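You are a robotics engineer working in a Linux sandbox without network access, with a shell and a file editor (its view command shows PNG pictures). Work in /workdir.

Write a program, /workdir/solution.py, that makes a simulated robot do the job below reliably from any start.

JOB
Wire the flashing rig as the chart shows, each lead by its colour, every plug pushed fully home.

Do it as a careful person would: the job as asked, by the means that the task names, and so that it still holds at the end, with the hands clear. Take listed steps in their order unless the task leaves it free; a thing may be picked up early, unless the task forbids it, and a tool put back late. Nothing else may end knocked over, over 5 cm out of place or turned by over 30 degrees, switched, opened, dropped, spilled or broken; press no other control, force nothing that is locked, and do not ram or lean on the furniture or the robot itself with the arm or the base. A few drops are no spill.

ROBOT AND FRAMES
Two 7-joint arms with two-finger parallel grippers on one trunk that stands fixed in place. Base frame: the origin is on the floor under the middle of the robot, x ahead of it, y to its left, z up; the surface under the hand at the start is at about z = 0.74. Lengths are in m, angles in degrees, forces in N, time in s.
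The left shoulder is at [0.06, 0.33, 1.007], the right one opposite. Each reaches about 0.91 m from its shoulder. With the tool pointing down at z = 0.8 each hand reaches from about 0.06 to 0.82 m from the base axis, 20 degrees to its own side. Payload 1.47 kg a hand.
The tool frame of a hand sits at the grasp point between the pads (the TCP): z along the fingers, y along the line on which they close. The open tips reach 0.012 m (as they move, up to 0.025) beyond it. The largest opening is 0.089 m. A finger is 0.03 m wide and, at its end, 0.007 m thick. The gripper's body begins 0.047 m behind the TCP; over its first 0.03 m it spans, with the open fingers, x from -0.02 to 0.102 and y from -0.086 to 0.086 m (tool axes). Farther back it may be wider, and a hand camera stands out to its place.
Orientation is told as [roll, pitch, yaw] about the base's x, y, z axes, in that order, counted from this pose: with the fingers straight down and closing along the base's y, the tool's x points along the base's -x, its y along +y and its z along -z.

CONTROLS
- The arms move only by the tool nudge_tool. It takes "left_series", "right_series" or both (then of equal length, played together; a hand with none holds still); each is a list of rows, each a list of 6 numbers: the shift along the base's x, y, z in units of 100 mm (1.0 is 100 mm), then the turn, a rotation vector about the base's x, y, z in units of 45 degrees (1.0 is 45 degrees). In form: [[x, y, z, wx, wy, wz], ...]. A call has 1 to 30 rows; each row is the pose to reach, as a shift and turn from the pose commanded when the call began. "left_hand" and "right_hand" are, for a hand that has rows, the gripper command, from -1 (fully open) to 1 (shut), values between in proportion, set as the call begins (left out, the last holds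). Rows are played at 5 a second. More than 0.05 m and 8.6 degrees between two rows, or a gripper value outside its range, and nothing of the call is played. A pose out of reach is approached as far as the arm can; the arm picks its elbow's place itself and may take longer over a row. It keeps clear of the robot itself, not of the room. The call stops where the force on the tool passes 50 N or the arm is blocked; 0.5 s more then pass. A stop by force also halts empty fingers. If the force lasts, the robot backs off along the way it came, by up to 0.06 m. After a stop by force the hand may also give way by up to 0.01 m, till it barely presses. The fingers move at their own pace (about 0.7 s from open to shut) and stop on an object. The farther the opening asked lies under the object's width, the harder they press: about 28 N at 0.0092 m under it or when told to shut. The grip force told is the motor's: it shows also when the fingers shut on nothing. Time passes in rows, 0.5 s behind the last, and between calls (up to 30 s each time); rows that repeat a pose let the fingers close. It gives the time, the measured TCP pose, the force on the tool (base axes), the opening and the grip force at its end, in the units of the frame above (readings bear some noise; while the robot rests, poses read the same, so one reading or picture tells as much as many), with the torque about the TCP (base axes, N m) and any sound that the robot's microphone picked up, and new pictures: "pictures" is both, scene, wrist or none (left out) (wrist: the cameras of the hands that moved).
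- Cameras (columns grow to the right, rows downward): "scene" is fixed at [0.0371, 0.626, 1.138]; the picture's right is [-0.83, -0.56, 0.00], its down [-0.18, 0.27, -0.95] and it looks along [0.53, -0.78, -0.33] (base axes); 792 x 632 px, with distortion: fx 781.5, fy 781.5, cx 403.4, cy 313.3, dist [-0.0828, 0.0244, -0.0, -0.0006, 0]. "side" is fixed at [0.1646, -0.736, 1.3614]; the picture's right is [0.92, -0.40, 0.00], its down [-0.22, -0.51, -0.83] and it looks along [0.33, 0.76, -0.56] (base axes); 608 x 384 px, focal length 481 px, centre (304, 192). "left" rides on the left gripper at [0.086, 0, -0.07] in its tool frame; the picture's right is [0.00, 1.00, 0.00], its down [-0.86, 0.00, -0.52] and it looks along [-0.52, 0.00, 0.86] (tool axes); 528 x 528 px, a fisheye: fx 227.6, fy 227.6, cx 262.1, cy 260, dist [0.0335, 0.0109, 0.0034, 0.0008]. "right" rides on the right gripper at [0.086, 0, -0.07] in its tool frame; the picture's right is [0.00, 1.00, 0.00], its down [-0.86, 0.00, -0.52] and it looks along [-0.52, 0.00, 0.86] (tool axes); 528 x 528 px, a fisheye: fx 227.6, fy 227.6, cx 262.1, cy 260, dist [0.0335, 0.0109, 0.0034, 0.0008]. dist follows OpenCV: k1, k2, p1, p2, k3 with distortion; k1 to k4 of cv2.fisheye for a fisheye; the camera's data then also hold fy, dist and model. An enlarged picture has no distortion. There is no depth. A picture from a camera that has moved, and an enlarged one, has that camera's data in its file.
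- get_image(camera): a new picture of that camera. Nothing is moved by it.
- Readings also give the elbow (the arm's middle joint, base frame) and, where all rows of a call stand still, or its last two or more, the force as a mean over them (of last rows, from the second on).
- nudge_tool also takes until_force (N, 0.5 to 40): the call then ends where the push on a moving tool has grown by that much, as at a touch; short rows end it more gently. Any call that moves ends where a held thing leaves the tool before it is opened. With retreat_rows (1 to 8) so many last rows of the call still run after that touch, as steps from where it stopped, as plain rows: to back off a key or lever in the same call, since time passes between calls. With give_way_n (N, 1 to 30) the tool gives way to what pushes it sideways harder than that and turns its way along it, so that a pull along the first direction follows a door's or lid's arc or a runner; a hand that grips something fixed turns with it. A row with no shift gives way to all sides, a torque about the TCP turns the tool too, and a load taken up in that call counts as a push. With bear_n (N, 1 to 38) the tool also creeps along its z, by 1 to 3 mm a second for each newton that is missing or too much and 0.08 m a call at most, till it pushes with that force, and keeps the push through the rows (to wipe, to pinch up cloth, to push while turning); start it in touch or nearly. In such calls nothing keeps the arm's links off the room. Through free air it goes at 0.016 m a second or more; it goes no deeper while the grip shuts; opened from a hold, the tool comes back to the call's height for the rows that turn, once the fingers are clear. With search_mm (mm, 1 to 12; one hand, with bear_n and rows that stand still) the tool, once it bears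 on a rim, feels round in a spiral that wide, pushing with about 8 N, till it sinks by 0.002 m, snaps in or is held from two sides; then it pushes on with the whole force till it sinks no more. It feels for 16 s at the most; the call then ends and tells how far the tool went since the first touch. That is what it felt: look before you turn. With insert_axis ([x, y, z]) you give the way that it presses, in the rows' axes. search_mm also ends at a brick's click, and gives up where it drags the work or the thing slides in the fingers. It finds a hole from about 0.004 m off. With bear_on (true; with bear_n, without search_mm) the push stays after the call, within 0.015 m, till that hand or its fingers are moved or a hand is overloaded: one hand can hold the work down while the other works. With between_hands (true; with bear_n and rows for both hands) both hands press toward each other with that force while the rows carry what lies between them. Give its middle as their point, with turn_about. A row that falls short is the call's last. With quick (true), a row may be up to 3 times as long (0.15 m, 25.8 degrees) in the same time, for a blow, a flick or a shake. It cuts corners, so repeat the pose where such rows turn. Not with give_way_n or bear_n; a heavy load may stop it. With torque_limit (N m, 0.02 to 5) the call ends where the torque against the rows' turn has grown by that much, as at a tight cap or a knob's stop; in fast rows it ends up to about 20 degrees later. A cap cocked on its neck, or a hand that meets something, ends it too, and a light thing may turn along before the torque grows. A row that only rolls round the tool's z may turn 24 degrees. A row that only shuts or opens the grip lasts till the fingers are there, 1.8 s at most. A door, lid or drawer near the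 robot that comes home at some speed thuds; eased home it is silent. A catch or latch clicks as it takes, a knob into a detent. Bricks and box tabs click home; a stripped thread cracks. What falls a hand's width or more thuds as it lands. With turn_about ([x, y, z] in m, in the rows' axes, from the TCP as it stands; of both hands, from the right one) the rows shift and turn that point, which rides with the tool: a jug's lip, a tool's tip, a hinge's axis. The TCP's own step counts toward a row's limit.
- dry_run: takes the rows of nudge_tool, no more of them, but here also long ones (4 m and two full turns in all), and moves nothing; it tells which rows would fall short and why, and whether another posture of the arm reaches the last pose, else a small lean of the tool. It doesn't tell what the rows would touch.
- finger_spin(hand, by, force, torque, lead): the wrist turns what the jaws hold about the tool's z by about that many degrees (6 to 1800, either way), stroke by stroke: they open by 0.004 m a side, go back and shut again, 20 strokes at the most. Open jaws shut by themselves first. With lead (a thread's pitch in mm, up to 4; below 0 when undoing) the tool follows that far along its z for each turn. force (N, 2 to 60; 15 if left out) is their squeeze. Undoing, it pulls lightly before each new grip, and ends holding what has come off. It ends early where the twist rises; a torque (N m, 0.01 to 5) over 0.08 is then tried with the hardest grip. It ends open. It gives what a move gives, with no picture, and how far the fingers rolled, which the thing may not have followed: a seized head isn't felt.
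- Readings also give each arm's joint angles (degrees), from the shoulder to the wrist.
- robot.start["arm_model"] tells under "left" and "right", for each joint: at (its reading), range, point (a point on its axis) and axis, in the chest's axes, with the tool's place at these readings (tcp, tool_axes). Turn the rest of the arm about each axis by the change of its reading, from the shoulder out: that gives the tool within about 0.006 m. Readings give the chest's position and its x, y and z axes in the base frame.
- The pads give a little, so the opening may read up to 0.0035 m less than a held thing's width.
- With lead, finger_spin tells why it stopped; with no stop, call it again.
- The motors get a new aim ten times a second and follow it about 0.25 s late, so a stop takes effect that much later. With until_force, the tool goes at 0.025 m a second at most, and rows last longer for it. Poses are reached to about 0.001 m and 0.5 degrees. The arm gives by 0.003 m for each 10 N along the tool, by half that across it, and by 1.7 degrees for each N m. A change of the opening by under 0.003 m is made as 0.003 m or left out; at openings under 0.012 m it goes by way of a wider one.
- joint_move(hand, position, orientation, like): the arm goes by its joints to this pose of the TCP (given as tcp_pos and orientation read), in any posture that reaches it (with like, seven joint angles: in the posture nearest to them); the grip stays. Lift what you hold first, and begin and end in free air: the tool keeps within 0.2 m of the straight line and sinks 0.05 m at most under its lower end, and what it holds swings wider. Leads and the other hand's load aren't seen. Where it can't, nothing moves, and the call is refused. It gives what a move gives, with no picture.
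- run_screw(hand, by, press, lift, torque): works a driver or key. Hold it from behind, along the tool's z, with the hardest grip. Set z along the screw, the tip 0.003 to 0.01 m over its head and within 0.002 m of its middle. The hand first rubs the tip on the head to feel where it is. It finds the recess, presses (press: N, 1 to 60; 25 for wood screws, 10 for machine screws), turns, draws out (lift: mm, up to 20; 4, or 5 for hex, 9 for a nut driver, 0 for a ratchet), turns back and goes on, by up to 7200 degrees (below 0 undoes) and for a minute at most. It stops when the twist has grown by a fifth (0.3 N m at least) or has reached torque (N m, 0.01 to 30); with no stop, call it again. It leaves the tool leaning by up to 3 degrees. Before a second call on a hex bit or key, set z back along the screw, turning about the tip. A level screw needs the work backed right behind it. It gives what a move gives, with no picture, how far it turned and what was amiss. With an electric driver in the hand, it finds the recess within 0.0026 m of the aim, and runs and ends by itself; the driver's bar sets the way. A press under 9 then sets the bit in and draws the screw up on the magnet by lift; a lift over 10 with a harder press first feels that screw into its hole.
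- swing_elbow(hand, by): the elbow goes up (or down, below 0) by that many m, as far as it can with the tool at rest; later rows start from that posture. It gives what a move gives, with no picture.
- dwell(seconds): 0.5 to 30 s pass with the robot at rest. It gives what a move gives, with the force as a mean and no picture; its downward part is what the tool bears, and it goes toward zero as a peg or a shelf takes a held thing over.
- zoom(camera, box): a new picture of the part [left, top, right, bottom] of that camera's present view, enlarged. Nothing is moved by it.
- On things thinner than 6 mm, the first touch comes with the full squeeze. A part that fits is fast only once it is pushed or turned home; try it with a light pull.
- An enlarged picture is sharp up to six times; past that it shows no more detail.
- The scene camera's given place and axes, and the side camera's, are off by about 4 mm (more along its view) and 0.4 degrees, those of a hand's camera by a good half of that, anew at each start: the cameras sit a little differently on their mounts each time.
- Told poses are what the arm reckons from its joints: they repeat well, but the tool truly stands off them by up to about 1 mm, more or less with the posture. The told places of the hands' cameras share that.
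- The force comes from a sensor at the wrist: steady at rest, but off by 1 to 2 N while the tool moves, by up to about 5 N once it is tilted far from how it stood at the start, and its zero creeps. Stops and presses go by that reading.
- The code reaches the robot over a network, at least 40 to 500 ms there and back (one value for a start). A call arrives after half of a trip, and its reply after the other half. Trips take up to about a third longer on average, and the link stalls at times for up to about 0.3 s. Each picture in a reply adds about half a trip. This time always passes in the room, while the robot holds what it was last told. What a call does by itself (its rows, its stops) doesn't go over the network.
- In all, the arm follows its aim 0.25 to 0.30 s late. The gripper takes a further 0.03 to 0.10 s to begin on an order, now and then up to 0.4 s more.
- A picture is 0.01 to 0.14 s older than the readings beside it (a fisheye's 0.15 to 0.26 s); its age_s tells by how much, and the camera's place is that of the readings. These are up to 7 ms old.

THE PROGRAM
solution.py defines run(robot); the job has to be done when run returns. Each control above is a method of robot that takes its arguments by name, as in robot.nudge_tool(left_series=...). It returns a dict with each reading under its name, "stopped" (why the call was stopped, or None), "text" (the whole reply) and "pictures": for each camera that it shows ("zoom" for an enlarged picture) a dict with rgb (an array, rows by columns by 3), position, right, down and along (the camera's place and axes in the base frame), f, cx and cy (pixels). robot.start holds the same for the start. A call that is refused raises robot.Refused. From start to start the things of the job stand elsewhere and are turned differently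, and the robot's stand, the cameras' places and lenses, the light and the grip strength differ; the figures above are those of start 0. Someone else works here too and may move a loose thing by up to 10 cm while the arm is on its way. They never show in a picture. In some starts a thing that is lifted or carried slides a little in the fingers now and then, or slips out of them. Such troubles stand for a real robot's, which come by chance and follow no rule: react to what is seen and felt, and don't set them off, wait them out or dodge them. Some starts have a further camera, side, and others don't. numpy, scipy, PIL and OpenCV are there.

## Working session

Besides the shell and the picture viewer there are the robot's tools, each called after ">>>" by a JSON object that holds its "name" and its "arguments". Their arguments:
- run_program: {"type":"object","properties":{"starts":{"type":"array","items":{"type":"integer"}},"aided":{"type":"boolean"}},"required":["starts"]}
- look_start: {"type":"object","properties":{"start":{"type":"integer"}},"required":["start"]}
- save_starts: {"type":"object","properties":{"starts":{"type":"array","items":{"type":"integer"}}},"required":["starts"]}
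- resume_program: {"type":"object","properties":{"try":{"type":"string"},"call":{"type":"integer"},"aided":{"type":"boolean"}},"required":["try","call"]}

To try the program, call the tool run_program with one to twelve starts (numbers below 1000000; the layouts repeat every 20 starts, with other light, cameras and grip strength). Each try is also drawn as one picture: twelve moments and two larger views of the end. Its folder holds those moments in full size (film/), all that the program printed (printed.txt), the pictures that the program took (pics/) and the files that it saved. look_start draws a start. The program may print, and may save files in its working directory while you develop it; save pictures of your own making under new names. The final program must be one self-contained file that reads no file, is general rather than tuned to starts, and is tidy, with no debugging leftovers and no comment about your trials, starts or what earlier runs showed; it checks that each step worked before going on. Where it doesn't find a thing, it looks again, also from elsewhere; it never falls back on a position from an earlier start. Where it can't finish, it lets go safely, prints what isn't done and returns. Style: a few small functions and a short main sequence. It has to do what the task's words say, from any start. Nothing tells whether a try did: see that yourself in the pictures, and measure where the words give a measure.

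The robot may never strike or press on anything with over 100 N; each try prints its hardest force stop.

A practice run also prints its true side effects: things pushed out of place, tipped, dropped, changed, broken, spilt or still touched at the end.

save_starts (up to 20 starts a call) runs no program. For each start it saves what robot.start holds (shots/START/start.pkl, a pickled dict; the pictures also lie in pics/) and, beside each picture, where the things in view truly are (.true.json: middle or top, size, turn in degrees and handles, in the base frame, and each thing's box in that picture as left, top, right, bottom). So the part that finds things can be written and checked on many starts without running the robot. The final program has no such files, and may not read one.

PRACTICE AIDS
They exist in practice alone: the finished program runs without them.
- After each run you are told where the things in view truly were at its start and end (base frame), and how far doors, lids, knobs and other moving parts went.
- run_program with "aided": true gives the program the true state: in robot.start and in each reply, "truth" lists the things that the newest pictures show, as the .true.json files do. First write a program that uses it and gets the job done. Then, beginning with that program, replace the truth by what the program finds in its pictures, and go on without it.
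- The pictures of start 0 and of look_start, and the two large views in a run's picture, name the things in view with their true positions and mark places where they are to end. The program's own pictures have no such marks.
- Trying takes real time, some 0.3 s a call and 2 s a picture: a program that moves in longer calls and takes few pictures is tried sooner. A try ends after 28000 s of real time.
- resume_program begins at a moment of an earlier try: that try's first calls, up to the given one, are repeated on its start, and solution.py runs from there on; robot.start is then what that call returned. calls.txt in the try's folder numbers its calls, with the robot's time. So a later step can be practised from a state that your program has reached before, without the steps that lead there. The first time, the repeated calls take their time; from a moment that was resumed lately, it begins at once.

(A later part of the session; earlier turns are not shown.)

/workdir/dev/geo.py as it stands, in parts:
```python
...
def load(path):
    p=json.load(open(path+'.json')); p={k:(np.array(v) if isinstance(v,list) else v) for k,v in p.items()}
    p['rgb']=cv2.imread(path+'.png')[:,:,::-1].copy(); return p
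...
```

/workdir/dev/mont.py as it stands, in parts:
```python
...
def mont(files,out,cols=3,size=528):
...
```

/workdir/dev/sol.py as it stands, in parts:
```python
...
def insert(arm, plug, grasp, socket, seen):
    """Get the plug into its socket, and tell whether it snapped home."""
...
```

View /workdir/runs/015_start0/film.png

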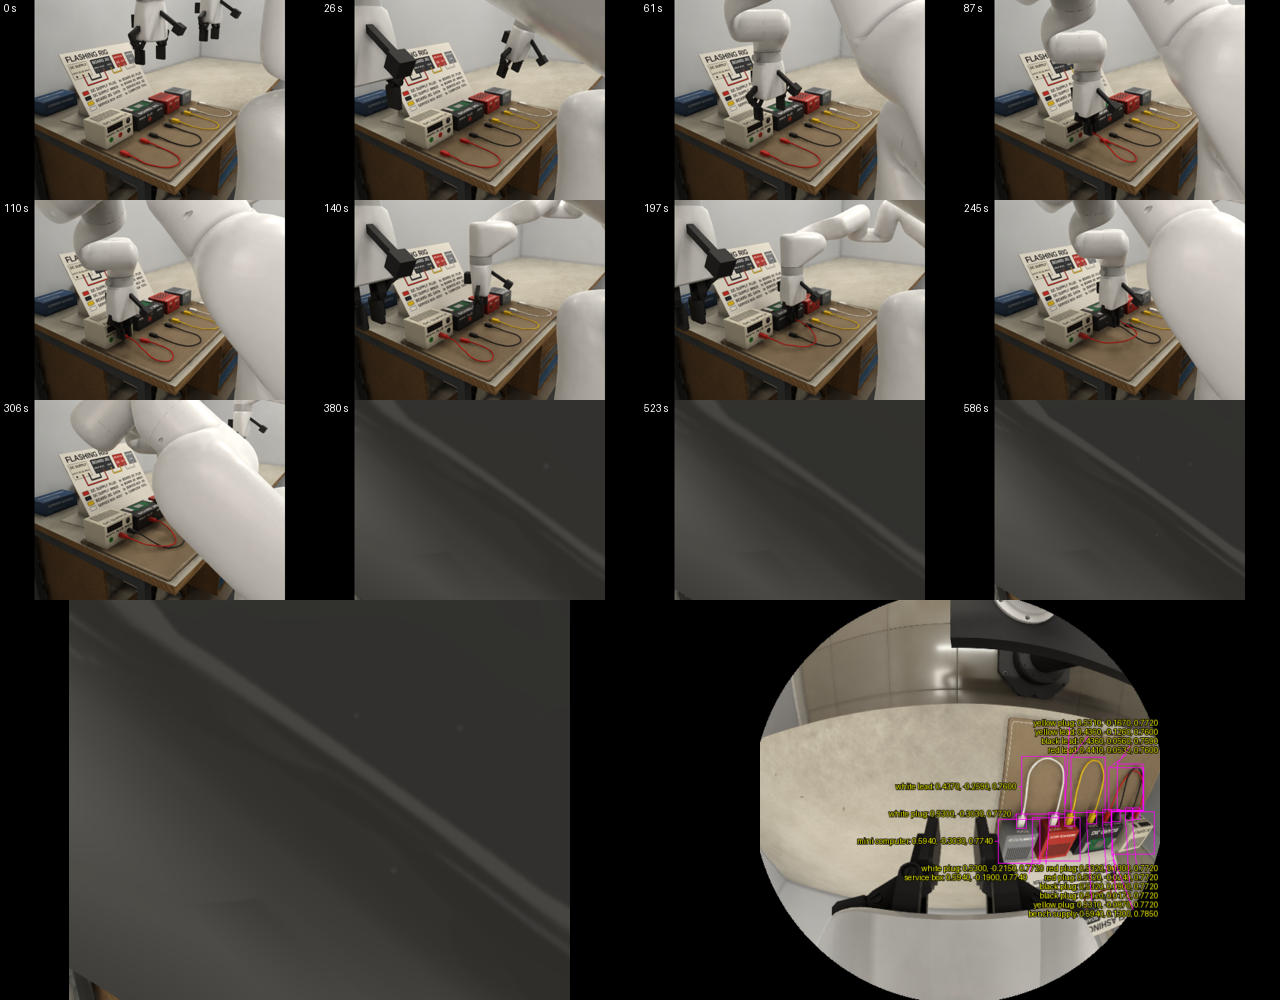

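```bash
cd /workdir; awk '/connect black DC/{exit} {print}' runs/015_start0/log.txt | cut -c1-250 | head -100; grep -v "^   " runs/015_start0/log.txt | tail -n +30 | cut -c1-200 | grep -v ">>"
```

```text
>> connect red DC SUPPLY PLUS
   1 nudge l t=3.6 [-86.8, 375.1, -19.0, -0.0, -0.0, -0.0]  p [369.8, 449.6, 999.8] o [0.0, 0.0, 0.0] F [0.0, 0.1, 0.1] w 0.0889 q7 -175.4  
   2 joint l t=4.8  {'position': [0.37, 0.45, 1.0]} p [370.2, 450.2, 1000.0] o [0.0, -0.1, 0.0] F [-0.1, 0.2, 0.3] w 0.0889 q7 -161.2  
   3 nudge r t=7.7 [-40.0, -236.0, -59.1, -0.2, -0.0, -0.0]  p [369.8, -449.8, 1000.0] o [0.2, -0.1, 0.1] F [-0.1, 0.6, -0.1] w 0.0889 q7 -159.1  
   4 joint r t=8.5  {'position': [0.37, -0.45, 1.0]} p [369.8, -449.7, 1000.1] o [0.2, 0.0, 0.0] F [0.2, 0.0, 0.2] w 0.0889 q7 -159.7  
   5 nudge l t=10.9 [49.8, -195.2, -43.0, 0.0, -19.9, 0.0]  p [419.8, 255.0, 956.5] o [-0.2, -19.8, 0.2] F [0.0, -0.1, 0.6] w 0.0889 q7 -129.7  
   6 zoom [160, 126, 364, 330] cam in hand [-86.45  -0.38  70.45] [ 1.4889e+02 -1.0000e-01  9.0040e+01] ['stopped', 'text', '2.16 times; it has an f, cx and cy of its own', 'pictures']
   7 nudge l t=14.4 [0.2, -170.0, 0.5, 0.2, -0.2, -0.1]  p [420.1, 84.3, 957.5] o [0.2, -20.1, -0.3] F [0.2, 0.1, -0.1] w 0.0889 q7 -115.4  
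   8 zoom [160, 125, 364, 328] cam in hand [-86.28  -0.21  70.34] [ 1.4885e+02 -1.0000e-01  9.0080e+01] 
   9 nudge l t=19.2 [-50.1, 365.7, 42.5, -0.1, 20.1, 0.3]  p [369.6, 450.1, 999.9] o [0.2, 0.1, -0.1] F [-0.1, 0.1, -0.1] w 0.0889 q7 -160.1  
   10 joint l t=20.0  {'position': [0.37, 0.45, 1.0]} p [369.6, 449.9, 999.9] o [0.2, 0.1, -0.1] F [0.2, 0.2, 0.2] w 0.0889 q7 -160.7  
   11 nudge r t=22.5 [50.2, 194.7, -43.1, -0.2, -20.0, -0.0]  p [420.4, -255.3, 956.4] o [-0.3, -19.8, 0.2] F [-0.2, 0.0, 0.1] w 0.0889 q7 -128.5  
   12 zoom [161, 125, 365, 329] cam in hand [-86.41  -0.5   69.37] [ 1.4881e+02 -9.0000e-02  9.0080e+01] 
   13 nudge r t=25.9 [-0.4, 170.3, 0.6, 0.3, -0.2, -0.1]  p [419.6, -84.8, 957.2] o [-0.1, -20.2, 0.0] F [0.1, 0.3, 0.1] w 0.0889 q7 -113.9  
   14 zoom [160, 124, 364, 328] cam in hand [-85.8   -0.32  69.72] [ 1.4888e+02 -9.0000e-02  9.0090e+01] 
   15 nudge r t=30.7 [-49.6, -365.2, 42.8, 0.1, 20.2, 0.0]  p [369.9, -450.2, 1000.5] o [0.1, -0.2, -0.2] F [0.2, 0.4, 0.1] w 0.0889 q7 -158.7  
   16 joint r t=31.6  {'position': [0.37, -0.45, 1.0]} p [369.9, -450.2, 1000.3] o [0.0, -0.1, -0.2] F [0.2, 0.0, 0.3] w 0.0889 q7 -159.4  
== survey  {DC SUPPLY PLUS:S(0.92,[537.4 128.4 772. ],0.0), BOARD JIG PLUS:S(0.91,[537.9 -26.5 772. ],0.0), DC SUPPLY MINUS:S(0.88,[537.6  88.9 772. ],0.0), BOARD JIG MINUS:S(0.85,[537.8  16.  772. ],0.0), SERVICE BOX JIG:S(0.81,[ 541.9 -165.6  772. 
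   17 nudge l t=34.8 [0.4, -321.5, 0.1, -0.2, -0.1, 0.1]  p [369.9, 128.5, 999.6] o [0.0, -0.2, 0.0] F [0.1, 0.2, 0.3] w 0.0889 q7 -131.1  
   18 joint l t=36.0  {'position': [0.37, 0.12843022642880522, 1.0]} p [369.7, 128.4, 999.9] o [0.0, -0.2, 0.0] F [0.0, 0.0, 0.2] w 0.0889 q7 -121.2  
   19 nudge l t=37.2 [0.0, 0.0, 0.0, 0.0, 0.0, 0.0] {'left_hand': -1.0} p [369.9, 128.6, 1000.0] o [0.0, -0.2, 0.0] F [0.0, 0.0, 0.2] w 0.0889 q7 -121.3  
   20 nudge l t=39.6 [127.5, -0.2, -128.0, 0.0, 0.2, 0.0]  p [497.3, 128.1, 872.3] o [-0.1, 0.2, -0.1] F [0.2, -0.3, 0.1] w 0.0889 q7 -132.6  
   21 zoom [225, 245, 300, 319] cam in hand [-86.15  -0.27  70.4 ] [ 1.4885e+02 -6.0000e-02  9.0130e+01] 
== measure_socket DC SUPPLY PLUS S(0.89,[539.1 128.1 772. ],0.1)
   22 nudge l t=44.1 [-68.2, 0.0, -45.3, 0.1, -0.2, 0.1] {'until_force': 8} p [429.4, 128.3, 826.8] o [-0.1, 0.2, -0.1] F [0.2, 0.0, 0.0] w 0.0889 q7 -128.4  
   23 zoom [228, 331, 296, 399] cam in hand [-86.15  -0.37  70.4 ] [ 1.4886e+02 -7.0000e-02  9.0150e+01] 
== measure_socket DC SUPPLY PLUS S(0.92,[539.8 128.7 772. ],0.1)
   24 nudge l t=47.9 [60.4, 0.4, 15.2, 0.1, 11.8, 0.1] {'until_force': 8} p [489.7, 128.5, 842.2] o [0.3, 11.9, 0.2] F [0.1, 0.1, 0.0] w 0.0889 q7 -133.7  
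   25 zoom [222, 293, 301, 372] cam in hand [-86.49  -0.29  69.97] [ 1.4886e+02 -6.0000e-02  9.0100e+01] 
== measure_socket DC SUPPLY PLUS S(0.88,[539.2 128.4 772. ],0.1)
   26 nudge l t=49.9 [-0.5, -0.1, -0.2, -0.3, -23.9, -0.2] {'until_force': 8} p [489.3, 129.1, 841.7] o [-0.2, -12.2, 0.3] F [0.0, -0.1, 0.4] w 0.0889 q7 -122.0  
   27 zoom [220, 250, 302, 332] cam in hand [-86.7   -0.42  70.31] [ 1.4887e+02 -5.0000e-02  9.0050e+01] 
== measure_socket DC SUPPLY PLUS S(0.92,[538.2 128.2 772. ],0.0)
   28 nudge l t=52.1 [-1.1, -0.9, -9.7, -2.5, 12.0, 24.6] {'until_force': 8} p [488.2, 128.0, 832.0] o [-0.1, 0.1, 24.8] F [0.0, 0.2, 0.1] w 0.0889 q7 -107.0  
   29 zoom [194, 274, 278, 359] cam in hand [-86.09   0.27  70.15] [1.4881e+02 2.0000e-02 9.0060e+01] 
== measure_socket DC SUPPLY PLUS S(0.90,[540.4 127.6 772. ],0.1)
   30 nudge l t=55.1 [2.2, -0.4, 0.0, 0.1, -0.1, -49.8] {'until_force': 8} p [490.2, 126.9, 832.1] o [0.0, 0.1, -25.2] F [0.2, 0.0, -0.1] w 0.0889 q7 -150.2  
   31 zoom [247, 274, 331, 358] cam in hand [-85.97  -0.28  69.95] [ 1.4884e+02 -3.0000e-02  9.0100e+01] 
== measure_socket DC SUPPLY PLUS S(0.90,[538.5 129.9 772. ],0.1)
   32 nudge l t=57.4 [3.3, 3.0, -15.1, -0.0, -0.1, 25.2] {'until_force': 8} p [493.9, 130.6, 816.9] o [0.1, 0.1, 0.1] F [0.4, 0.0, 0.0] w 0.0889 q7 -127.4  
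   33 zoom [216, 285, 306, 375] cam in hand [-86.12  -0.33  70.15] [ 1.4887e+02 -8.0000e-02  9.0090e+01] 
== measure_socket DC SUPPLY PLUS S(0.90,[539.1 128.3 772. ],0.1)
== calibrate DC SUPPLY PLUS [541.42 130.29 772.97]
== mount left [1.88 3.09 1.53 0.08 0.07 0.24]
   34 nudge l t=58.8 [2.5, -0.3, 1.1, -0.1, -0.1, -0.1] {'until_force': 8} p [496.8, 129.9, 817.8] o [0.1, 0.1, 0.1] F [-0.2, 0.2, -0.1] w 0.0889 q7 -127.5  
   35 zoom [217, 285, 307, 375] cam in hand [-86.32  -0.13  70.15] [ 1.4888e+02 -6.0000e-02  9.0090e+01] 
== measure_socket DC SUPPLY PLUS S(0.91,[541.2 130.2 773. ],-0.2)
   36 nudge l t=60.8 [0.0, 0.0, 47.2, 0.0, 0.0, 0.0]  p [495.8, 129.5, 865.0] o [0.1, -0.1, 0.0] F [0.3, -0.1, 0.3] w 0.0889 q7 -131.7  
   37 nudge l t=62.2 [-9.6, 0.7, 38.0, -0.1, 0.1, -0.0]  p [486.1, 130.8, 902.8] o [0.1, -0.1, 0.0] F [0.4, -0.3, 0.1] w 0.0889 q7 -135.1  
   38 zoom [137, 78, 386, 327] cam in hand [-86.18  -0.28  70.45] [ 1.489e+02 -1.000e-02  9.011e+01] 
== scan_for_plugs red [S(0.96,[477.9 182.2 753. ],0.5), S(0.92,[477.7  89.7 753. ],-0.4), S(0.65,[319.6 152.7 753. ],-0.4), S(0.56,[321.3 116.2 753. ],1.8)]
   39 nudge l t=65.1 [-8.2, 51.4, -37.8, -0.1, 0.1, 0.5]  p [477.4, 181.8, 865.2] o [0.1, 0.0, 0.5] F [0.1, -0.4, 0.0] w 0.0889 q7 -137.9  
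   40 nudge l t=67.3 [0.5, 0.4, -28.2, -0.1, -0.0, -0.0] {'until_force': 8} p [478.1, 182.4, 837.0] o [0.1, 0.0, 0.4] F [0.1, 0.3, 0.4] w 0.0889 q7 -135.9  
   41 zoom [205, 196, 318, 309] cam in hand [-8.59e+01 -8.00e-02  6.99e+01] [ 1.4886e+02 -3.0000e-02  9.0130e+01] 
== close red S(0.96,[478.3 181.6 753. ],-0.3) off [ 0.37 -0.54  0.  ]
== find_plug red S(0.96,[478.3 181.6 753. ],-0.3)
   42 nudge l t=69.6 [0.0, 0.0, 0.0, 0.0, 0.0, 0.0] {'left_hand': 0.53} p [478.2, 182.4, 837.1] o [0.1, 0.0, 0.5] F [0.1, 0.3, 0.4] w 0.0209 q7 -135.9  
   43 nudge l t=70.8 [-3.9, -0.8, 0.0, -0.1, -0.0, -0.8] {'until_force': 8} p [475.2, 181.8, 837.1] o [-0.3, -0.3, 0.0] F [0.1, 0.4, 0.2] w 0.0209 q7 -136.4  
   44 nudge l t=74.2 [-0.9, -0.2, -60.1, 0.3, 0.3, -0.3] {'until_force': 8} p [474.0, 181.7, 777.0] o [0.0, 0.2, -0.5] F [0.4, 0.1, 0.6] w 0.0209 q7 -130.1  
   45 nudge l t=76.9 [-0.0, -0.0, -11.0, 0.0, 0.0, 0.0] {'until_force': 3} p [474.0, 181.4, 771.5] o [0.0, 0.2, -0.5] F [0.7, -0.3, 0.6] w 0.0209 q7 -129.2 stopped in row 11 (left hand): the force on the tool changed by as much as was asked; the comm
   46 nudge l t=78.2 [0.0, 0.0, 2.0, 0.0, 0.0, 0.0]  p [474.2, 181.2, 773.1] o [0.0, 0.2, -0.5] F [0.5, -0.2, 0.3] w 0.0209 q7 -129.4  
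   47 nudge l t=79.4 [0.1, 0.4, 0.5, -0.0, -0.2, 0.2] {'until_force': 8} p [474.3, 181.2, 773.1] o [0.0, 0.2, -0.5] F [0.5, -0.2, 0.3] w 0.0209 q7 -129.4  
   48 nudge l t=80.8 [0.0, 0.0, 0.0, 0.0, 0.0, 0.0] {'left_hand': 1.0} p [474.3, 181.2, 773.2] o [0.0, 0.2, -0.5] F [0.4, -0.1, 0.4] w 0.0122 q7 -129.4  
   49 zoom [200, 253, 325, 377] cam in hand [-86.45  -0.15  70.  ] [ 1.4891e+02 -3.0000e-02  9.0120e+01] 
== pick_up red G(reach=[ 32.03   0.07 -20.12],top=[ -1.91  31.05 117.26])
   50 nudge l t=83.5 [0.0, 0.0, 39.8, -0.0, -0.2, 0.0] {'until_force': 8} p [473.9, 182.0, 812.5] o [0.0, 0.2, -0.5] F [0.1, 0.0, 0.0] w 0.0122 q7 -133.5  
   51 nudge l t=86.8 [25.2, -51.7, 0.5, -0.0, -0.2, 0.3] {'until_force': 8} p [498.9, 130.3, 813.5] o [-0.1, -0.4, 0.0] F [0.0, 0.2, 0.0] w 0.0122 q7 -127.2  
   52 nudge l t=88.7 [0.2, -0.0, -20.4, 0.1, 0.4, -0.2] {'until_force': 8} p [499.1, 130.4, 793.4] o [0.3, -0.1, 0.0] F [-0.2, -0.1, 0.1] w 0.0122 q7 -125.6  
   53 zoom [199, 264, 324, 389] cam in hand [-86.08  -0.13  69.95] [ 1.4888e+02 -8.0000e-02  9.0070e+01] 
== slide 0.64 -0.0
== line_up red DC SUPPLY PLUS [G(reach=[ 32.45   0.06 -20.11],top=[ -1.91  31.05 117.26]), S(0.80,[541.1 130.3 773. ],-0.2)]
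   54 nudge l t=90.1 [7.0, -0.1, -0.3, -0.3, 0.1, -0.2] {'until_force': 8} p [506.6, 130.1, 792.4] o [-0.4, 0.1, -0.5] F [0.2, 0.0, -0.1] w 0.0122 q7 -126.8  
   55 nudge l t=91.3 [-0.5, 0.2, 0.7, 0.4, -0.1, 0.3] {'until_force': 8} p [506.3, 130.4, 793.7] o [0.0, 0.4, 0.0] F [0.5, 0.3, 0.1] w 0.0122 q7 -126.4  
   56 nudge l t=92.5 [-0.2, -0.1, -0.6, -0.0, -0.4, -0.2] {'until_force': 8} p [505.6, 130.3, 792.6] o [0.3, 0.0, 0.0] F [0.1, 0.2, 0.5] w 0.0122 q7 -125.7  
   57 nudge l t=93.7 [0.5, -0.0, 0.5, -0.3, 0.0, -0.2] {'until_force': 8} p [506.4, 130.1, 793.5] o [-0.1, -0.3, 0.0] F [0.0, 0.0, 0.2] w 0.0122 q7 -125.8  
>> push red
   58 nudge l t=95.5 [6.0, -0.0, 0.0, 0.0, 0.0, 0.0]  p [512.2, 130.5, 793.0] o [-0.1, -0.2, -0.1] F [-0.6, -0.5, -0.7] w 0.0122 q7 -126.2  
   59 nudge l t=97.0 [3.0, -0.1, -0.2, 0.0, 0.0, 0.0]  p [513.6, 130.4, 792.9] o [0.0, 0.0, 0.0] F [-3.8, 0.9, -1.1] w 0.0122 q7 -126.3  
   60 nudge l t=98.4 [3.0, 0.2, -0.3, 0.0, 0.0, 0.0]  p [516.8, 130.1, 792.9] o [0.0, -0.1, 0.0] F [-5.1, 1.1, 0.9] w 0.0122 q7 -126.4  
   61 nudge l t=99.8 [3.0, 0.2, 0.1, 0.0, 0.0, 0.0]  p [517.8, 130.1, 793.0] o [0.1, 0.0, -0.1] F [-8.5, 1.6, 2.7] w 0.0122 q7 -126.6  
   62 nudge l t=101.2 [3.0, 0.3, 0.5, 0.0, 0.0, 0.0]  p [518.7, 130.4, 793.0] o [0.1, 0.3, -0.1] F [-11.4, 1.1, 2.5] w 0.0122 q7 -127.3  
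   63 nudge l t=102.6 [3.0, 0.2, 0.5, 0.0, 0.0, 0.0]  p [519.9, 130.1, 793.3] o [0.2, 0.5, -0.2] F [-16.0, 1.8, 4.1] w 0.0122 q7 -127.5  
   64 nudge l t=104.1 [3.0, 0.3, 0.7, 0.0, 0.0, 0.0]  p [522.7, 130.3, 793.5] o [0.1, 0.7, -0.3] F [-15.3, 1.7, 2.4] w 0.0122 q7 -127.8  
   65 nudge l t=105.5 [3.0, 0.3, 0.4, 0.0, 0.0, 0.0]  p [524.8, 130.2, 793.2] o [0.2, 0.7, -0.2] F [-17.2, 2.1, 3.1] w 0.0122 q7 -127.9  ['heard: snap']
   66 nudge l t=106.9 [3.0, 0.4, 0.6, 0.0, 0.0, 0.0]  p [525.0, 130.1, 793.2] o [0.2, 0.9, -0.3] F [-22.2, 1.7, 3.0] w 0.0122 q7 -128.0  
   67 nudge l t=108.5 [-8.9, 0.0, -0.0, 0.0, 0.0, 0.0]  p [524.8, 130.4, 793.0] o [-0.2, 0.3, -0.3] F [-2.5, -3.5, -5.8] w 0.0122 q7 -127.7  
== push red 16.38
   68 nudge l t=110.3 [0.0, 0.0, 0.0, 0.0, 0.0, 0.0] {'left_hand': 0.53} p [524.8, 130.4, 793.0] o [-0.3, 0.3, -0.3] F [-0.1, 0.0, 0.3] w 0.0209 q7 -127.8  
   69 nudge l t=112.4 [0.0, 0.0, 72.0, 0.0, 0.0, 0.0]  p [527.0, 131.4, 867.7] o [0.0, -0.3, -0.3] F [-0.1, -0.2, 0.3] w 0.0209 q7 -132.6  
== insert red DC SUPPLY PLUS True
   70 nudge l t=113.6 [25.2, -1.1, 7.3, 0.0, 0.3, 0.3]  p [552.7, 130.9, 875.1] o [-0.3, 0.2, 0.1] F [0.4, -0.1, 0.3] w 0.0209 q7 -133.4  
   71 zoom [207, 159, 317, 269] cam in hand [-86.45  -0.22  70.2 ] [ 1.488e+02 -3.000e-02  9.013e+01] 
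== close red S(0.90,[530.  130.8 773. ],-0.4) off [2.81 0.52 0.  ]
== stays_in red True
== connect red DC SUPPLY PLUS True
>> connect red BOARD JIG PLUS
   72 nudge l t=117.5 [-182.7, 319.1, 124.9, 0.3, -0.2, -0.1]  p [369.5, 449.9, 1000.1] o [0.1, 0.0, 0.1] F [0.3, -0.4, -0.1] w 0.0209 q7 -162.5  
   73 joint l t=118.4  {'position': [0.37, 0.45, 1.0]} p [369.8, 449.8, 1000.0] o [0.1, 0.0, 0.1] F [0.2, 0.0, 0.4] w 0.0209 q7 -161.4  
   74 nudge r t=122.4 [0.1, 423.7, -0.3, 0.0, 0.1, 0.2]  p [370.2, -26.2, 999.9] o [0.1, -0.1, -0.2] F [0.1, 0.2, 0.2] w 0.0889 q7 -128.8  
   75 joint r t=123.8  {'position': [0.37, -0.026502640457621268, 1.0]} p [370.3, -26.4, 999.7] o [0.0, 0.0, -0.1] F [0.2, 0.2, 0.2] w 0.0889 q7 -117.7  
== measure_socket BOARD JIG PLUS S(0.91,[541.7 -25.5 772. ],0.2)
== measure_socket BOARD JIG PLUS S(0.91,[540.4 -25.5 772. ],0.4)
== measure_socket BOARD JIG PLUS S(0.92,[541.1 -25.6 772. ],0.2)
== calibrate BOARD JIG PLUS [541.49 -24.21 771.42]
== mount right [ 1.57 -0.42 -0.65  0.   -0.06  0.1 ]
== measure_socket BOARD JIG PLUS S(0.93,[541.3 -24.5 771.4],0.1)
== scan_for_plugs red [S(0.95,[479.1  88.2 751.4],8.5), S(0.75,[ 549.5 -155.4  751.4],80.6)]
== close red S(0.96,[478.6  88.3 751.4],7.8) off [-0.55  0.15  0.  ]
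== find_plug red S(0.96,[478.6  88.3 751.4],7.8)
== pick_up red G(reach=[ 31.73   0.39 -20.88],top=[ -1.01  33.46 119.02])
== slide 0.82 0.07
== line_up red BOARD JIG PLUS [G(reach=[ 31.62   0.31 -20.97],top=[ -1.01  33.46 119.02]), S(0.82,[540.5 -23.9 771.4],0.1)]
== push red 16.09
== insert red BOARD JIG PLUS True
== close red S(0.87,[529.9 -24.1 771.4],0.3) off [2.61 0.44 0.  ]
== stays_in red True
== connect red BOARD JIG PLUS True
== measure_socket DC SUPPLY MINUS S(0.94,[542.5  90.4 773. ],-0.2)
== scan_for_plugs black [S(0.77,[477.8  41.8 753. ],-1.7), S(0.65,[399.4 -62.6 753. ],89.3), S(0.64,[322.3  16.4 753. ],-15.2)]
== close black S(0.86,[478.8  41.6 753. ],-0.7) off [ 0.97 -0.25  0.  ]
== find_plug black S(0.86,[478.8  41.6 753. ],-0.7)
== pick_up black G(reach=[ 31.67   0.11 -20.59],top=[ -1.88  30.19 117.31])
== slide 0.7 0.07
== line_up black DC SUPPLY MINUS [G(reach=[ 31.62   0.27 -20.65],top=[ -1.88  30.19 117.31]), S(0.79,[542.2  90.1 773. ],-0.2)]
== push black 15.32
== insert black DC SUPPLY MINUS True
== close black S(0.58,[530.1  90.4 773. ],-0.6) off [ 1.66 -0.01  0.  ]
== stays_in black True
== connect black DC SUPPLY MINUS True
== measure_socket BOARD JIG MINUS S(0.89,[542.   17.2 773. ],-0.4)
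== scan_for_plugs black [S(0.73,[480.2 -48.6 753. ],-17.9), S(0.64,[545.4  98.2 753. ],0.1)]
== close black S(0.78,[481.2 -49.1 753. ],-17.1) off [ 1.02 -0.47  0.  ]
== find_plug black S(0.78,[481.2 -49.1 753. ],-17.1)
== pick_up black G(reach=[ 3.214e+01  1.000e-02 -2.139e+01],top=[ -1.91  30.12 118.24])
== slide 0.65 0.04
== line_up black BOARD JIG MINUS [G(reach=[ 32.22  -0.14 -21.41],top=[ -1.91  30.12 118.24]), S(0.84,[542.2  17.2 773. ],-0.4)]
== push black 15.8
== insert black BOARD JIG MINUS True
== close black S(0.43,[531.2  18.  773. ],-0.5) off [3.12 0.74 0.  ]
== stays_in black True
== connect black BOARD JIG MINUS True
== measure_socket BOARD JIG DATA S(0.95,[542.6 -86.8 771.4],-0.3)
== scan_for_plugs yellow [S(0.91,[478.2 -97.7 751.9],-0.5), S(0.89,[ 478.2 -190.1  751.9],-1.3), S(0.70,[ 317.2 -129.4  751.9],-11.4), S(0.64,[ 316.2 -150.3  751.9],-5.7)]
== close yellow S(0.92,[479.1 -98.2 751.9],-0.1) off [ 0.9  -0.55  0.  ]
== find_plug yellow S(0.92,[479.1 -98.2 751.9],-0.1)
== pick_up yellow G(reach=[ 31.47   0.47 -21.03],top=[ -1.03  34.47 118.97])
== slide 0.84 -0.03
== line_up yellow BOARD JIG DATA [G(reach=[ 31.4    0.21 -21.07],top=[ -1.03  34.47 118.97]), S(0.92,[542.1 -86.9 771.4],-0.3)]
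== push yellow 14.54
== insert yellow BOARD JIG DATA True
== close yellow S(0.90,[530.3 -86.6 771.4],-0.4) off [1.7  0.11 0.  ]
== stays_in yellow True
== connect yellow BOARD JIG DATA True
== measure_socket SERVICE BOX JIG S(0.96,[ 541.8 -165.   771.4],-0.1)
== scan_for_plugs yellow [S(0.90,[ 478.6 -190.1  751.9],-2.0), S(0.84,[543.7 -78.7 751.9],-1.2)]
== close yellow S(0.90,[ 479.6 -190.3  751.9],-1.5) off [ 0.92 -0.14  0.  ]
== find_plug yellow S(0.90,[ 479.6 -190.3  751.9],-1.5)
== pick_up yellow G(reach=[ 30.66   0.43 -20.94],top=[ -1.01  33.95 118.61])
== slide 0.88 0.09
== line_up yellow SERVICE BOX JIG [G(reach=[ 30.84   0.37 -20.84],top=[ -1.01  33.95 118.61]), S(0.96,[ 542.  -165.2  771.4],-0.1)]
== push yellow 15.13
== insert yellow SERVICE BOX JIG True
== close yellow S(0.67,[ 530.2 -166.   771.4],0.5) off [ 2.38 -1.04  0.  ]
== stays_in yellow True
== connect yellow SERVICE BOX JIG True
== measure_socket SERVICE BOX HOST S(0.96,[ 543.3 -214.2  771.4],0.3)
== scan_for_plugs white [S(0.93,[ 478.5 -238.6  750.4],-0.2), S(0.81,[ 478.8 -330.8  750.4],-1.2)]
== close white S(0.94,[ 478.1 -238.2  750.4],0.0) off [-0.46  0.36  0.  ]
== find_plug white S(0.94,[ 478.1 -238.2  750.4],0.0)
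== pick_up white G(reach=[ 26.86   0.38 -22.48],top=[ -1.01  31.93 121.53])
== slide 0.91 -0.04
== line_up white SERVICE BOX HOST [G(reach=[ 26.5    0.41 -22.62],top=[ -1.01  31.93 121.53]), S(0.96,[ 543.1 -214.   771.4],0.3)]
== push white 9.86
== insert white SERVICE BOX HOST True
== close white S(0.59,[ 522.2 -214.1  771.4],0.7) off [-7.14  0.2   0.  ]
== stays_in white True
== connect white SERVICE BOX HOST True
== measure_socket COMPUTER TOOL S(0.96,[ 542.9 -301.8  771.4],-0.1)
== scan_for_plugs white [S(0.91,[ 480.  -329.7  750.4],-7.0), S(0.66,[ 539.  -204.3  750.4],1.1)]
== close white S(0.93,[ 480.4 -329.4  750.4],-7.1) off [0.38 0.29 0.  ]
== find_plug white S(0.93,[ 480.4 -329.4  750.4],-7.1)
== pick_up white G(reach=[ 27.4    0.1  -22.38],top=[ -1.08  32.56 121.49])
== slide 0.92 -0.01
== line_up white COMPUTER TOOL [G(reach=[ 27.11   0.11 -22.49],top=[ -1.08  32.56 121.49]), S(0.96,[ 542.3 -302.   771.4],-0.1)]
== push white 11.4
== insert white COMPUTER TOOL True
== close white S(0.65,[ 530.6 -302.2  771.4],-0.0) off [ 1.71 -0.4   0.  ]
== stays_in white True
== connect white COMPUTER TOOL True
```

```bash
cd /workdir; cat > dev/pick.py <<'E'
import re,sys,glob
def shots(run,key):
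    """(picture path, log line) for the picture taken just before each log line that starts with key"""
    out=[]; n=None
    for l in open(run+'/log.txt'):
        m=re.match(r'   (\d+) zoom',l)
        if m: n=int(m[1])
        if re.match(key,l): out.append((f'{run}/pics/{n:03d}_zoom',l.strip()))
    return out
E
python3 - <<'E'
import sys; sys.path.insert(0,'dev')
from pick import *; from mont import mont
a=shots('runs/015_start0','== stays_in')+[shots('runs/015_start0','== scan_for')[i] for i in (0,1,2,3)]
mont([p+'.png' for p,l in a],'tmp/m.png',4,450)
E
head -5 runs/015_start0/calls.txt | cut -c1-300
```

```text
1 3.6 s nudge_tool
2 4.8 s joint_move
3 7.7 s nudge_tool
4 8.5 s joint_move
5 10.9 s nudge_tool[ WARN:0@0.012] global loadsave.cpp:275 findDecoder imread_('runs/015_start0/pics/071_zoom.png'): can't open/read file: check file path/integrity
Traceback (most recent call last):
  File "<stdin>", line 4, in <module>
  File "/workdir/dev/mont.py", line 6, in mont
    s=size/max(im.shape[:2]); im=cv2.resize(im,None,fx=s,fy=s,interpolation=cv2.INTER_AREA if s<1 else cv2.INTER_CUBIC)
               ^^^^^^^^
AttributeError: 'NoneType' object has no attribute 'shape'
```

View /workdir/tmp/m.png

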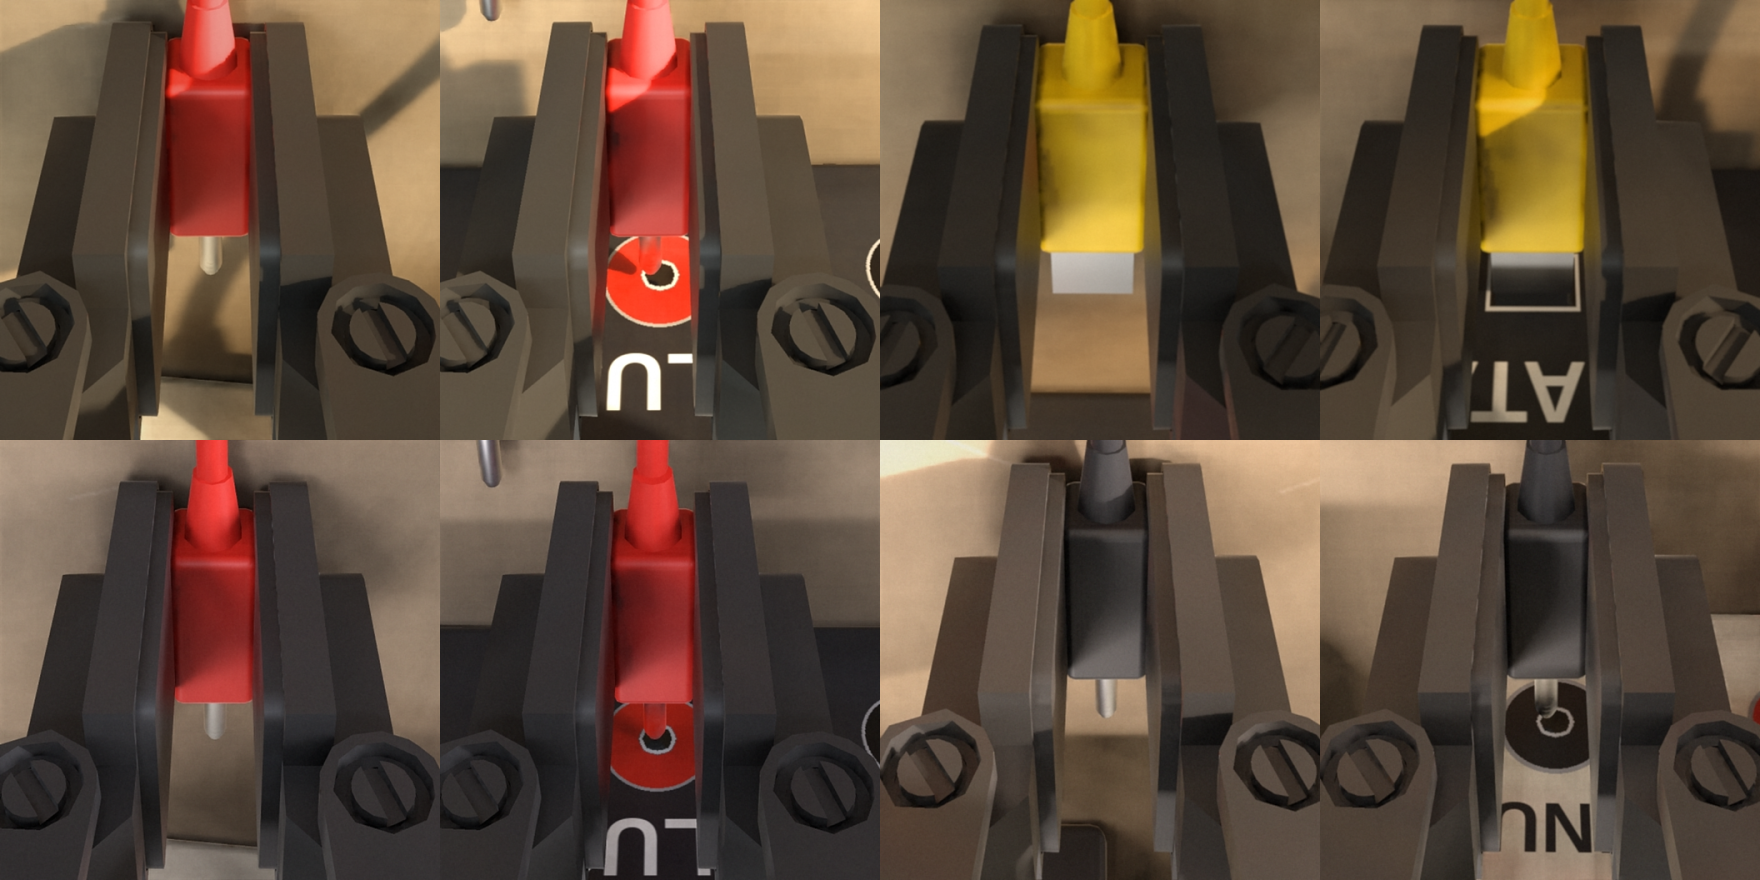

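```bash
cd /workdir; ls runs/015_start0/pics | head -20 | tr '\n' ' '; ls runs/015_start0/pics/*zoom.png | wc -l; grep -c " zoom " runs/015_start0/log.txt; cat > dev/pick.py <<'E'
import re,sys,glob
def shots(run,key):
    """(picture path, log line) for the picture taken just before each log line that starts with key"""
    out=[]; n=-1; files=sorted(glob.glob(run+'/pics/*_zoom.png'),key=lambda f:int(f.split('/')[-1].split('_')[0]))
    for l in open(run+'/log.txt'):
        if re.match(r'   (\d+) zoom',l): n+=1
        if re.match(key,l): out.append((files[n][:-4],l.strip()))
    return out
E
python3 - <<'E'
import sys; sys.path.insert(0,'dev')
from pick import *; from mont import mont
a=shots('runs/015_start0','== stays_in')+[shots('runs/015_start0','== scan_for')[i] for i in (0,1,2,3)]
mont([p+'.png' for p,l in a],'tmp/m.png',4,450)
E
```

```text
000_left.json 000_left.png 000_right.json 000_right.png 000_scene.json 000_scene.png 000_side.json 000_side.png 007_zoom.json 007_zoom.png 010_zoom.json 010_zoom.png 015_zoom.json 015_zoom.png 018_zoom.json 018_zoom.png 027_zoom.json 027_zoom.png 030_zoom.json 030_zoom.png 66
66
```

View /workdir/tmp/m.png

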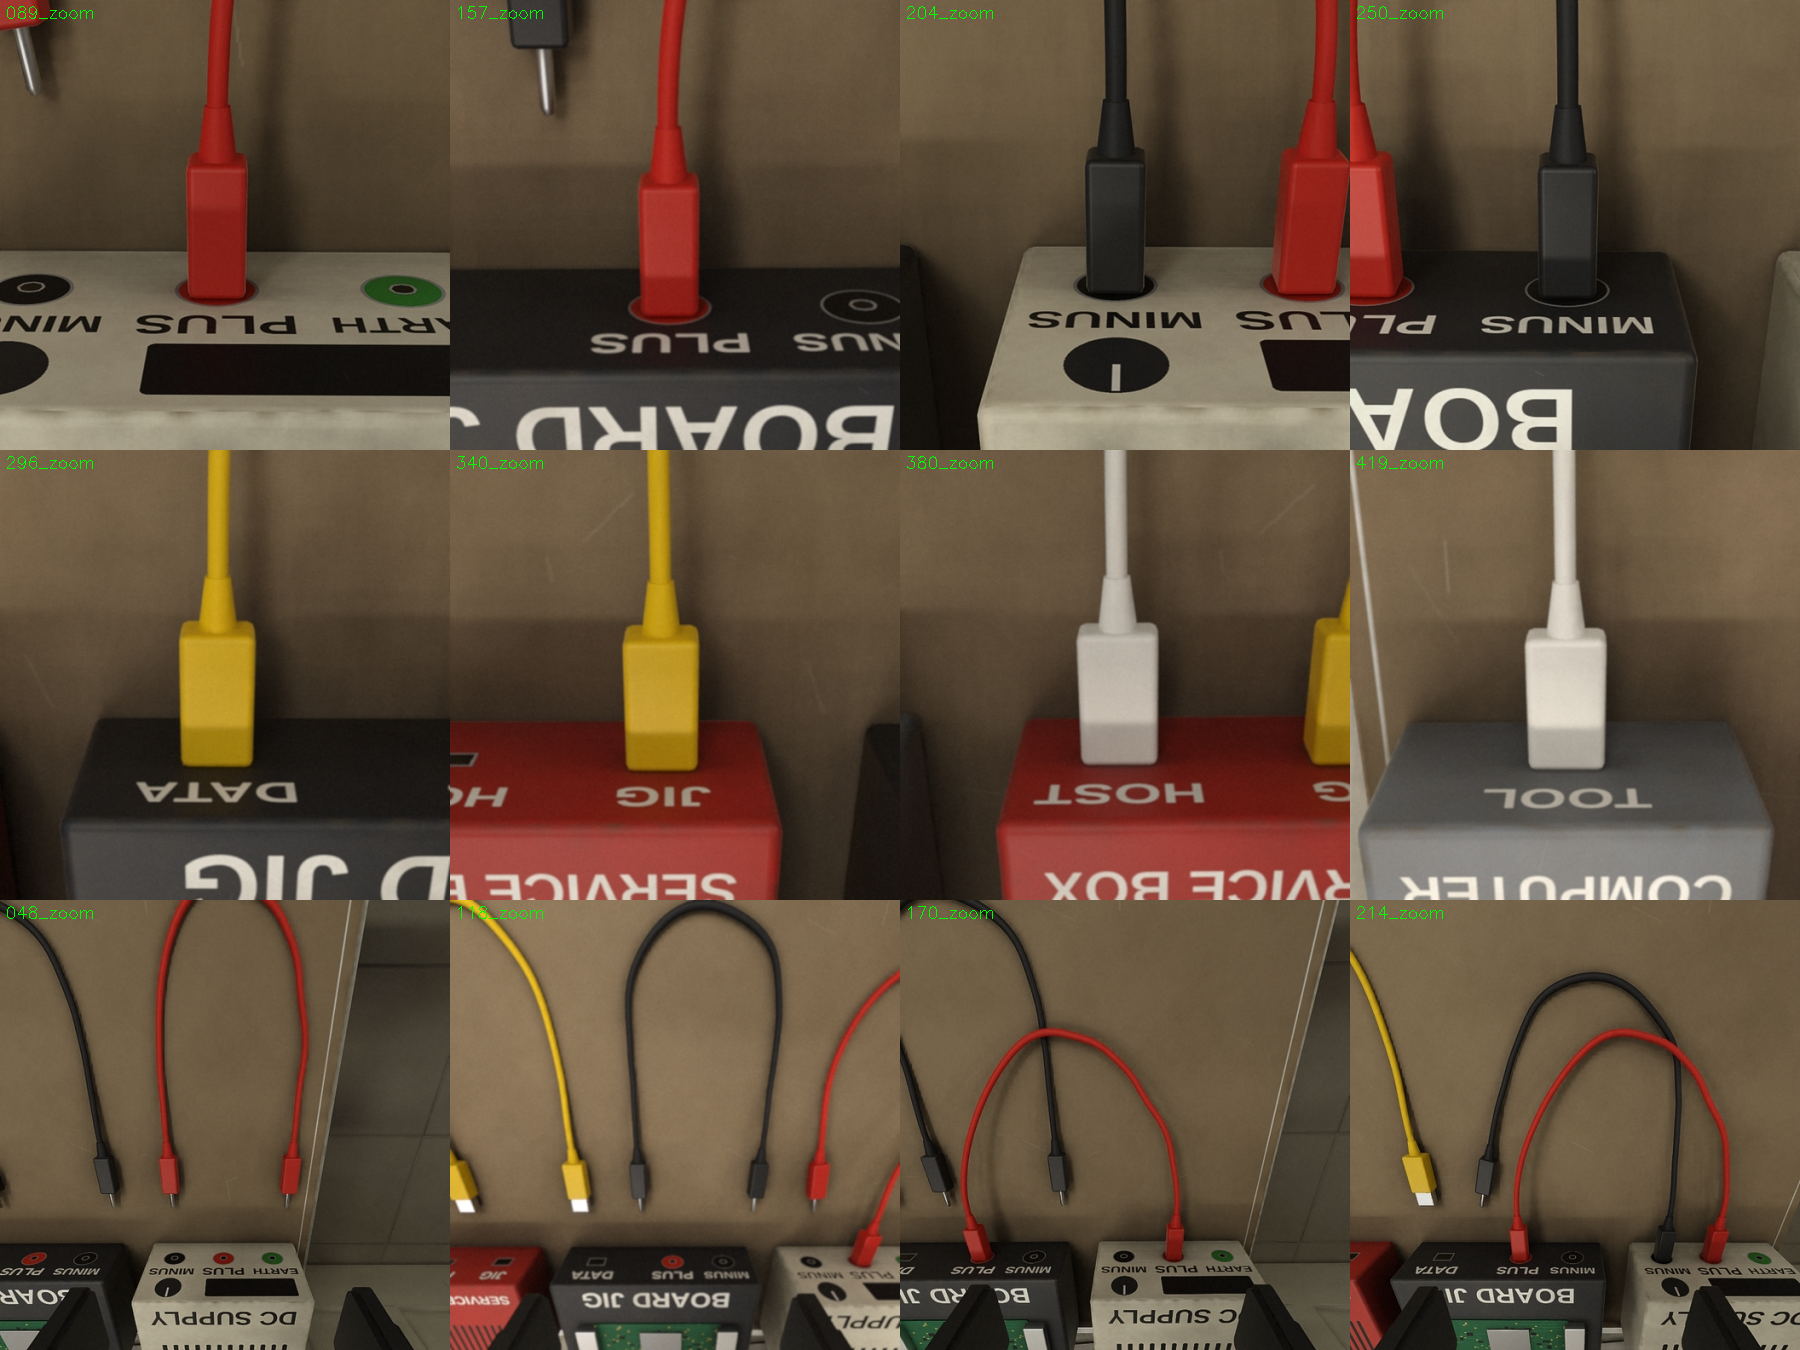

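```bash
cd /workdir; cat dev/kin.py; python3 - <<'E'
import pickle,numpy as np
for i in range(20):
    s=pickle.load(open(f'/workdir/shots/{i}/start.pkl','rb')); print(i,s['pictures']['scene']['position'],s['pictures'].get('side',{}).get('position'),s['left_elbow'],s['left_joint angles'],s['right_joint angles'][6])
print([j['range'] for j in s['arm_model']['left']['joints']] if 'joints' in s['arm_model']['left'] else s['arm_model']['left'])
E
```

```text
import pickle,numpy as np
from scipy.spatial.transform import Rotation as Rot
from scipy.optimize import least_squares
d=pickle.load(open('/workdir/shots/0/start.pkl','rb')); C=np.array(d['chest position'])
def fk(h,q):
    m=d['arm_model'][h]; R=np.eye(3); t=np.zeros(3); pts=[]
    for a,p,x,qq in zip(m['at'],m['point'],m['axis'],q):
        p=np.array(p); pts.append(R@p+t+C); r=Rot.from_rotvec(np.array(x)/np.linalg.norm(x)*np.radians(qq-a)).as_matrix()
        t=t+R@(p-r@p); R=R@r
    return R@np.array(m['tcp'])+t+C, R@np.array(m['tool_axes']).T, pts
def ik(h,pos,yaw,like):
    Rt=Rot.from_euler('z',yaw,degrees=True).as_matrix()@np.diag([-1,1,-1.])
    def f(q):
        p,R,_=fk(h,q); return np.r_[(p-pos)*1e4,Rot.from_matrix(R@Rt.T).as_rotvec(degrees=True)*100,(q-like)*0.1]
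    q=least_squares(f,np.array(like,float)).x; return q,fk(h,q)[2][3]
if __name__=='__main__':
  for like in ([85,-45,-65,130,-45,75,-135],[90,-60,-75,130,-60,80,-125]):
    print(like)
    for x in (0.36,0.53):
        for y in (-0.06,0.15,0.33,0.39):
            q,e=ik('left',np.array([x,y,0.79]),0,np.array(like)); print(x,y,q.round(),e.round(2))
0 [0.0371 0.626  1.138 ] [ 0.1646 -0.736   1.3614] [0.0992, 0.305, 1.301] [28.9, -1.2, 3.8, 109.7, 0.1, 71.5, -147.3] -138.8
1 [ 0.0169 -0.7683  1.086 ] [-0.0072  0.7065  1.086 ] [0.079, 0.337, 1.3038] [52.0, -8.2, -22.1, 114.8, -3.3, 72.9, -148.9] -139.9
2 [ 0.0271 -0.7132  1.3905] [0.1666 0.613  1.3905] [0.0623, 0.3439, 1.3041] [40.4, -11.3, -13.0, 115.6, -2.6, 75.4, -151.7] -137.7
3 [ 0.0126 -0.6795  1.0654] [0.0954 0.5075 1.54  ] [0.193, 0.502, 1.21] [114.0, -47.7, -82.0, 97.8, -47.1, 90.6, -144.7] -140.0
4 [ 0.1678 -0.8342  1.2646] [0.176  0.6536 1.2647] [0.0499, 0.3441, 1.3039] [42.2, -13.3, -4.0, 108.4, -0.9, 85.0, -141.6] -139.1
5 [-0.0106 -0.6065  1.1699] [0.1437 0.4878 1.5617] [0.1621, 0.5131, 1.219] [104.8, -45.4, -80.8, 103.7, -44.8, 86.8, -148.9] -139.8
6 [0.0715 0.7097 1.2501] [ 0.2004 -0.582   1.4604] [0.0799, 0.4879, 1.259] [83.1, -38.2, -48.3, 123.4, -27.7, 84.9, -135.6] -149.1
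7 [0.1084 0.7024 1.3326] [ 0.1881 -0.78    1.1052] [0.021, 0.3782, 1.2979] [37.7, -21.4, -15.5, 122.3, -5.7, 78.6, -155.6] -139.5
8 [0.3317 0.6264 1.4561] [ 0.267  -0.7344  1.1294] [0.03, 0.426, 1.287] [60.9, -28.7, -22.7, 117.1, -10.6, 89.6, -139.1] -154.2
9 [0.1472 0.9144 1.1157] [ 0.1615 -0.654   1.1721] [0.0201, 0.5453, 1.2092] [69.2, -53.6, -48.4, 127.4, -37.1, 93.5, -147.2] -139.5
10 [0.1783 0.7169 1.4342] [ 0.1162 -0.7113  1.0847] [0.034, 0.483, 1.2611] [68.6, -39.0, -37.0, 118.7, -22.2, 94.0, -143.4] -146.8
11 [ 0.1804 -0.6416  1.2308] [0.0519 0.7752 1.124 ] [0.053, 0.548, 1.2103] [77.9, -53.7, -46.9, 126.4, -36.2, 95.3, -138.3] -149.9
12 [0.1172 0.7869 1.1415] [ 0.2217 -0.7595  1.1415] [0.0689, 0.5242, 1.233] [81.7, -47.3, -44.9, 124.4, -31.4, 92.6, -134.0] -150.1
13 [-0.1812 -0.3028  1.4424] [0.0838 0.7375 1.5345] [0.065, 0.2429, 1.2921] [-70.9, -23.6, 39.8, 125.8, 15.6, 73.2, 141.8] -143.7
14 [ 0.0234 -0.7741  1.2386] [0.0215 0.6215 1.2386] [0.042, 0.372, 1.301] [51.6, -18.4, -13.8, 116.5, -4.4, 81.6, -140.8] -139.6
15 [ 0.1253 -0.7999  1.0779] [0.0039 0.6185 1.2548] [0.0351, 0.42, 1.2899] [61.5, -27.2, -23.3, 120.5, -10.4, 84.9, -138.5] -139.0
16 [ 0.0862 -0.7341  1.1298] [-0.0571  0.7326  1.0972] [0.009, 0.3819, 1.296] [32.2, -23.4, -18.5, 130.1, -7.6, 72.3, -162.5] -139.4
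17 [0.2441 0.7383 1.3433] [ 0.3009 -0.6165  1.3433] [0.077, 0.5029, 1.2488] [83.1, -42.2, -46.0, 120.8, -28.9, 91.1, -135.0] -141.4
18 [0.0076 0.6271 1.4614] [ 0.1574 -0.5578  1.422 ] [0.007, 0.1931, 1.2661] [-56.0, -37.0, 38.3, 126.7, 22.0, 84.3, 153.9] -150.1
19 [ 0.0587 -0.7838  1.1433] [5.0000e-04 6.4680e-01 1.2444e+00] [0.0311, 0.37, 1.2999] [38.4, -19.1, -14.9, 119.6, -4.9, 79.0, -154.7] -138.8
{'at': [38.36, -19.11, -14.89, 119.62, -4.87, 79.01, -154.74], 'range': [[-175.0, 175.0], [-116.0, 118.0], [-175.0, 175.0], [-3.0, 181.0], [-175.0, 175.0], [-95.0, 178.0], [-175.0, 175.0]], 'point': [[0.06, 0.33, 0.0], [0.06, 0.33, 0.0], [-0.0152, 0.3895, 0.2769], [0.0308, 0.3704, 0.2935], [0.3511, 0.2269, 0.3035], [0.3511, 0.2269, 0.3035], [0.4197, 0.1945, 0.2064]], 'axis': [[0.0, 0.0, -1.0], [0.6206, 0.7841, 0.0], [0.2567, -0.2032, -0.9449], [0.4094, 0.9085, -0.0841], [-0.888, 0.4179, 0.192], [0.4257, 0.9048, -0.0007], [0.0016, 0.0001, 1.0]], 'slides': [False, False, False, False, False, False, False], 'tcp': [0.4195, 0.1945, 0.0566], 'tool_axes': [[-1.0, -0.001, 0.0016], [-0.001, 1.0, -0.0001], [-0.0016, -0.0001, -1.0]]}
```

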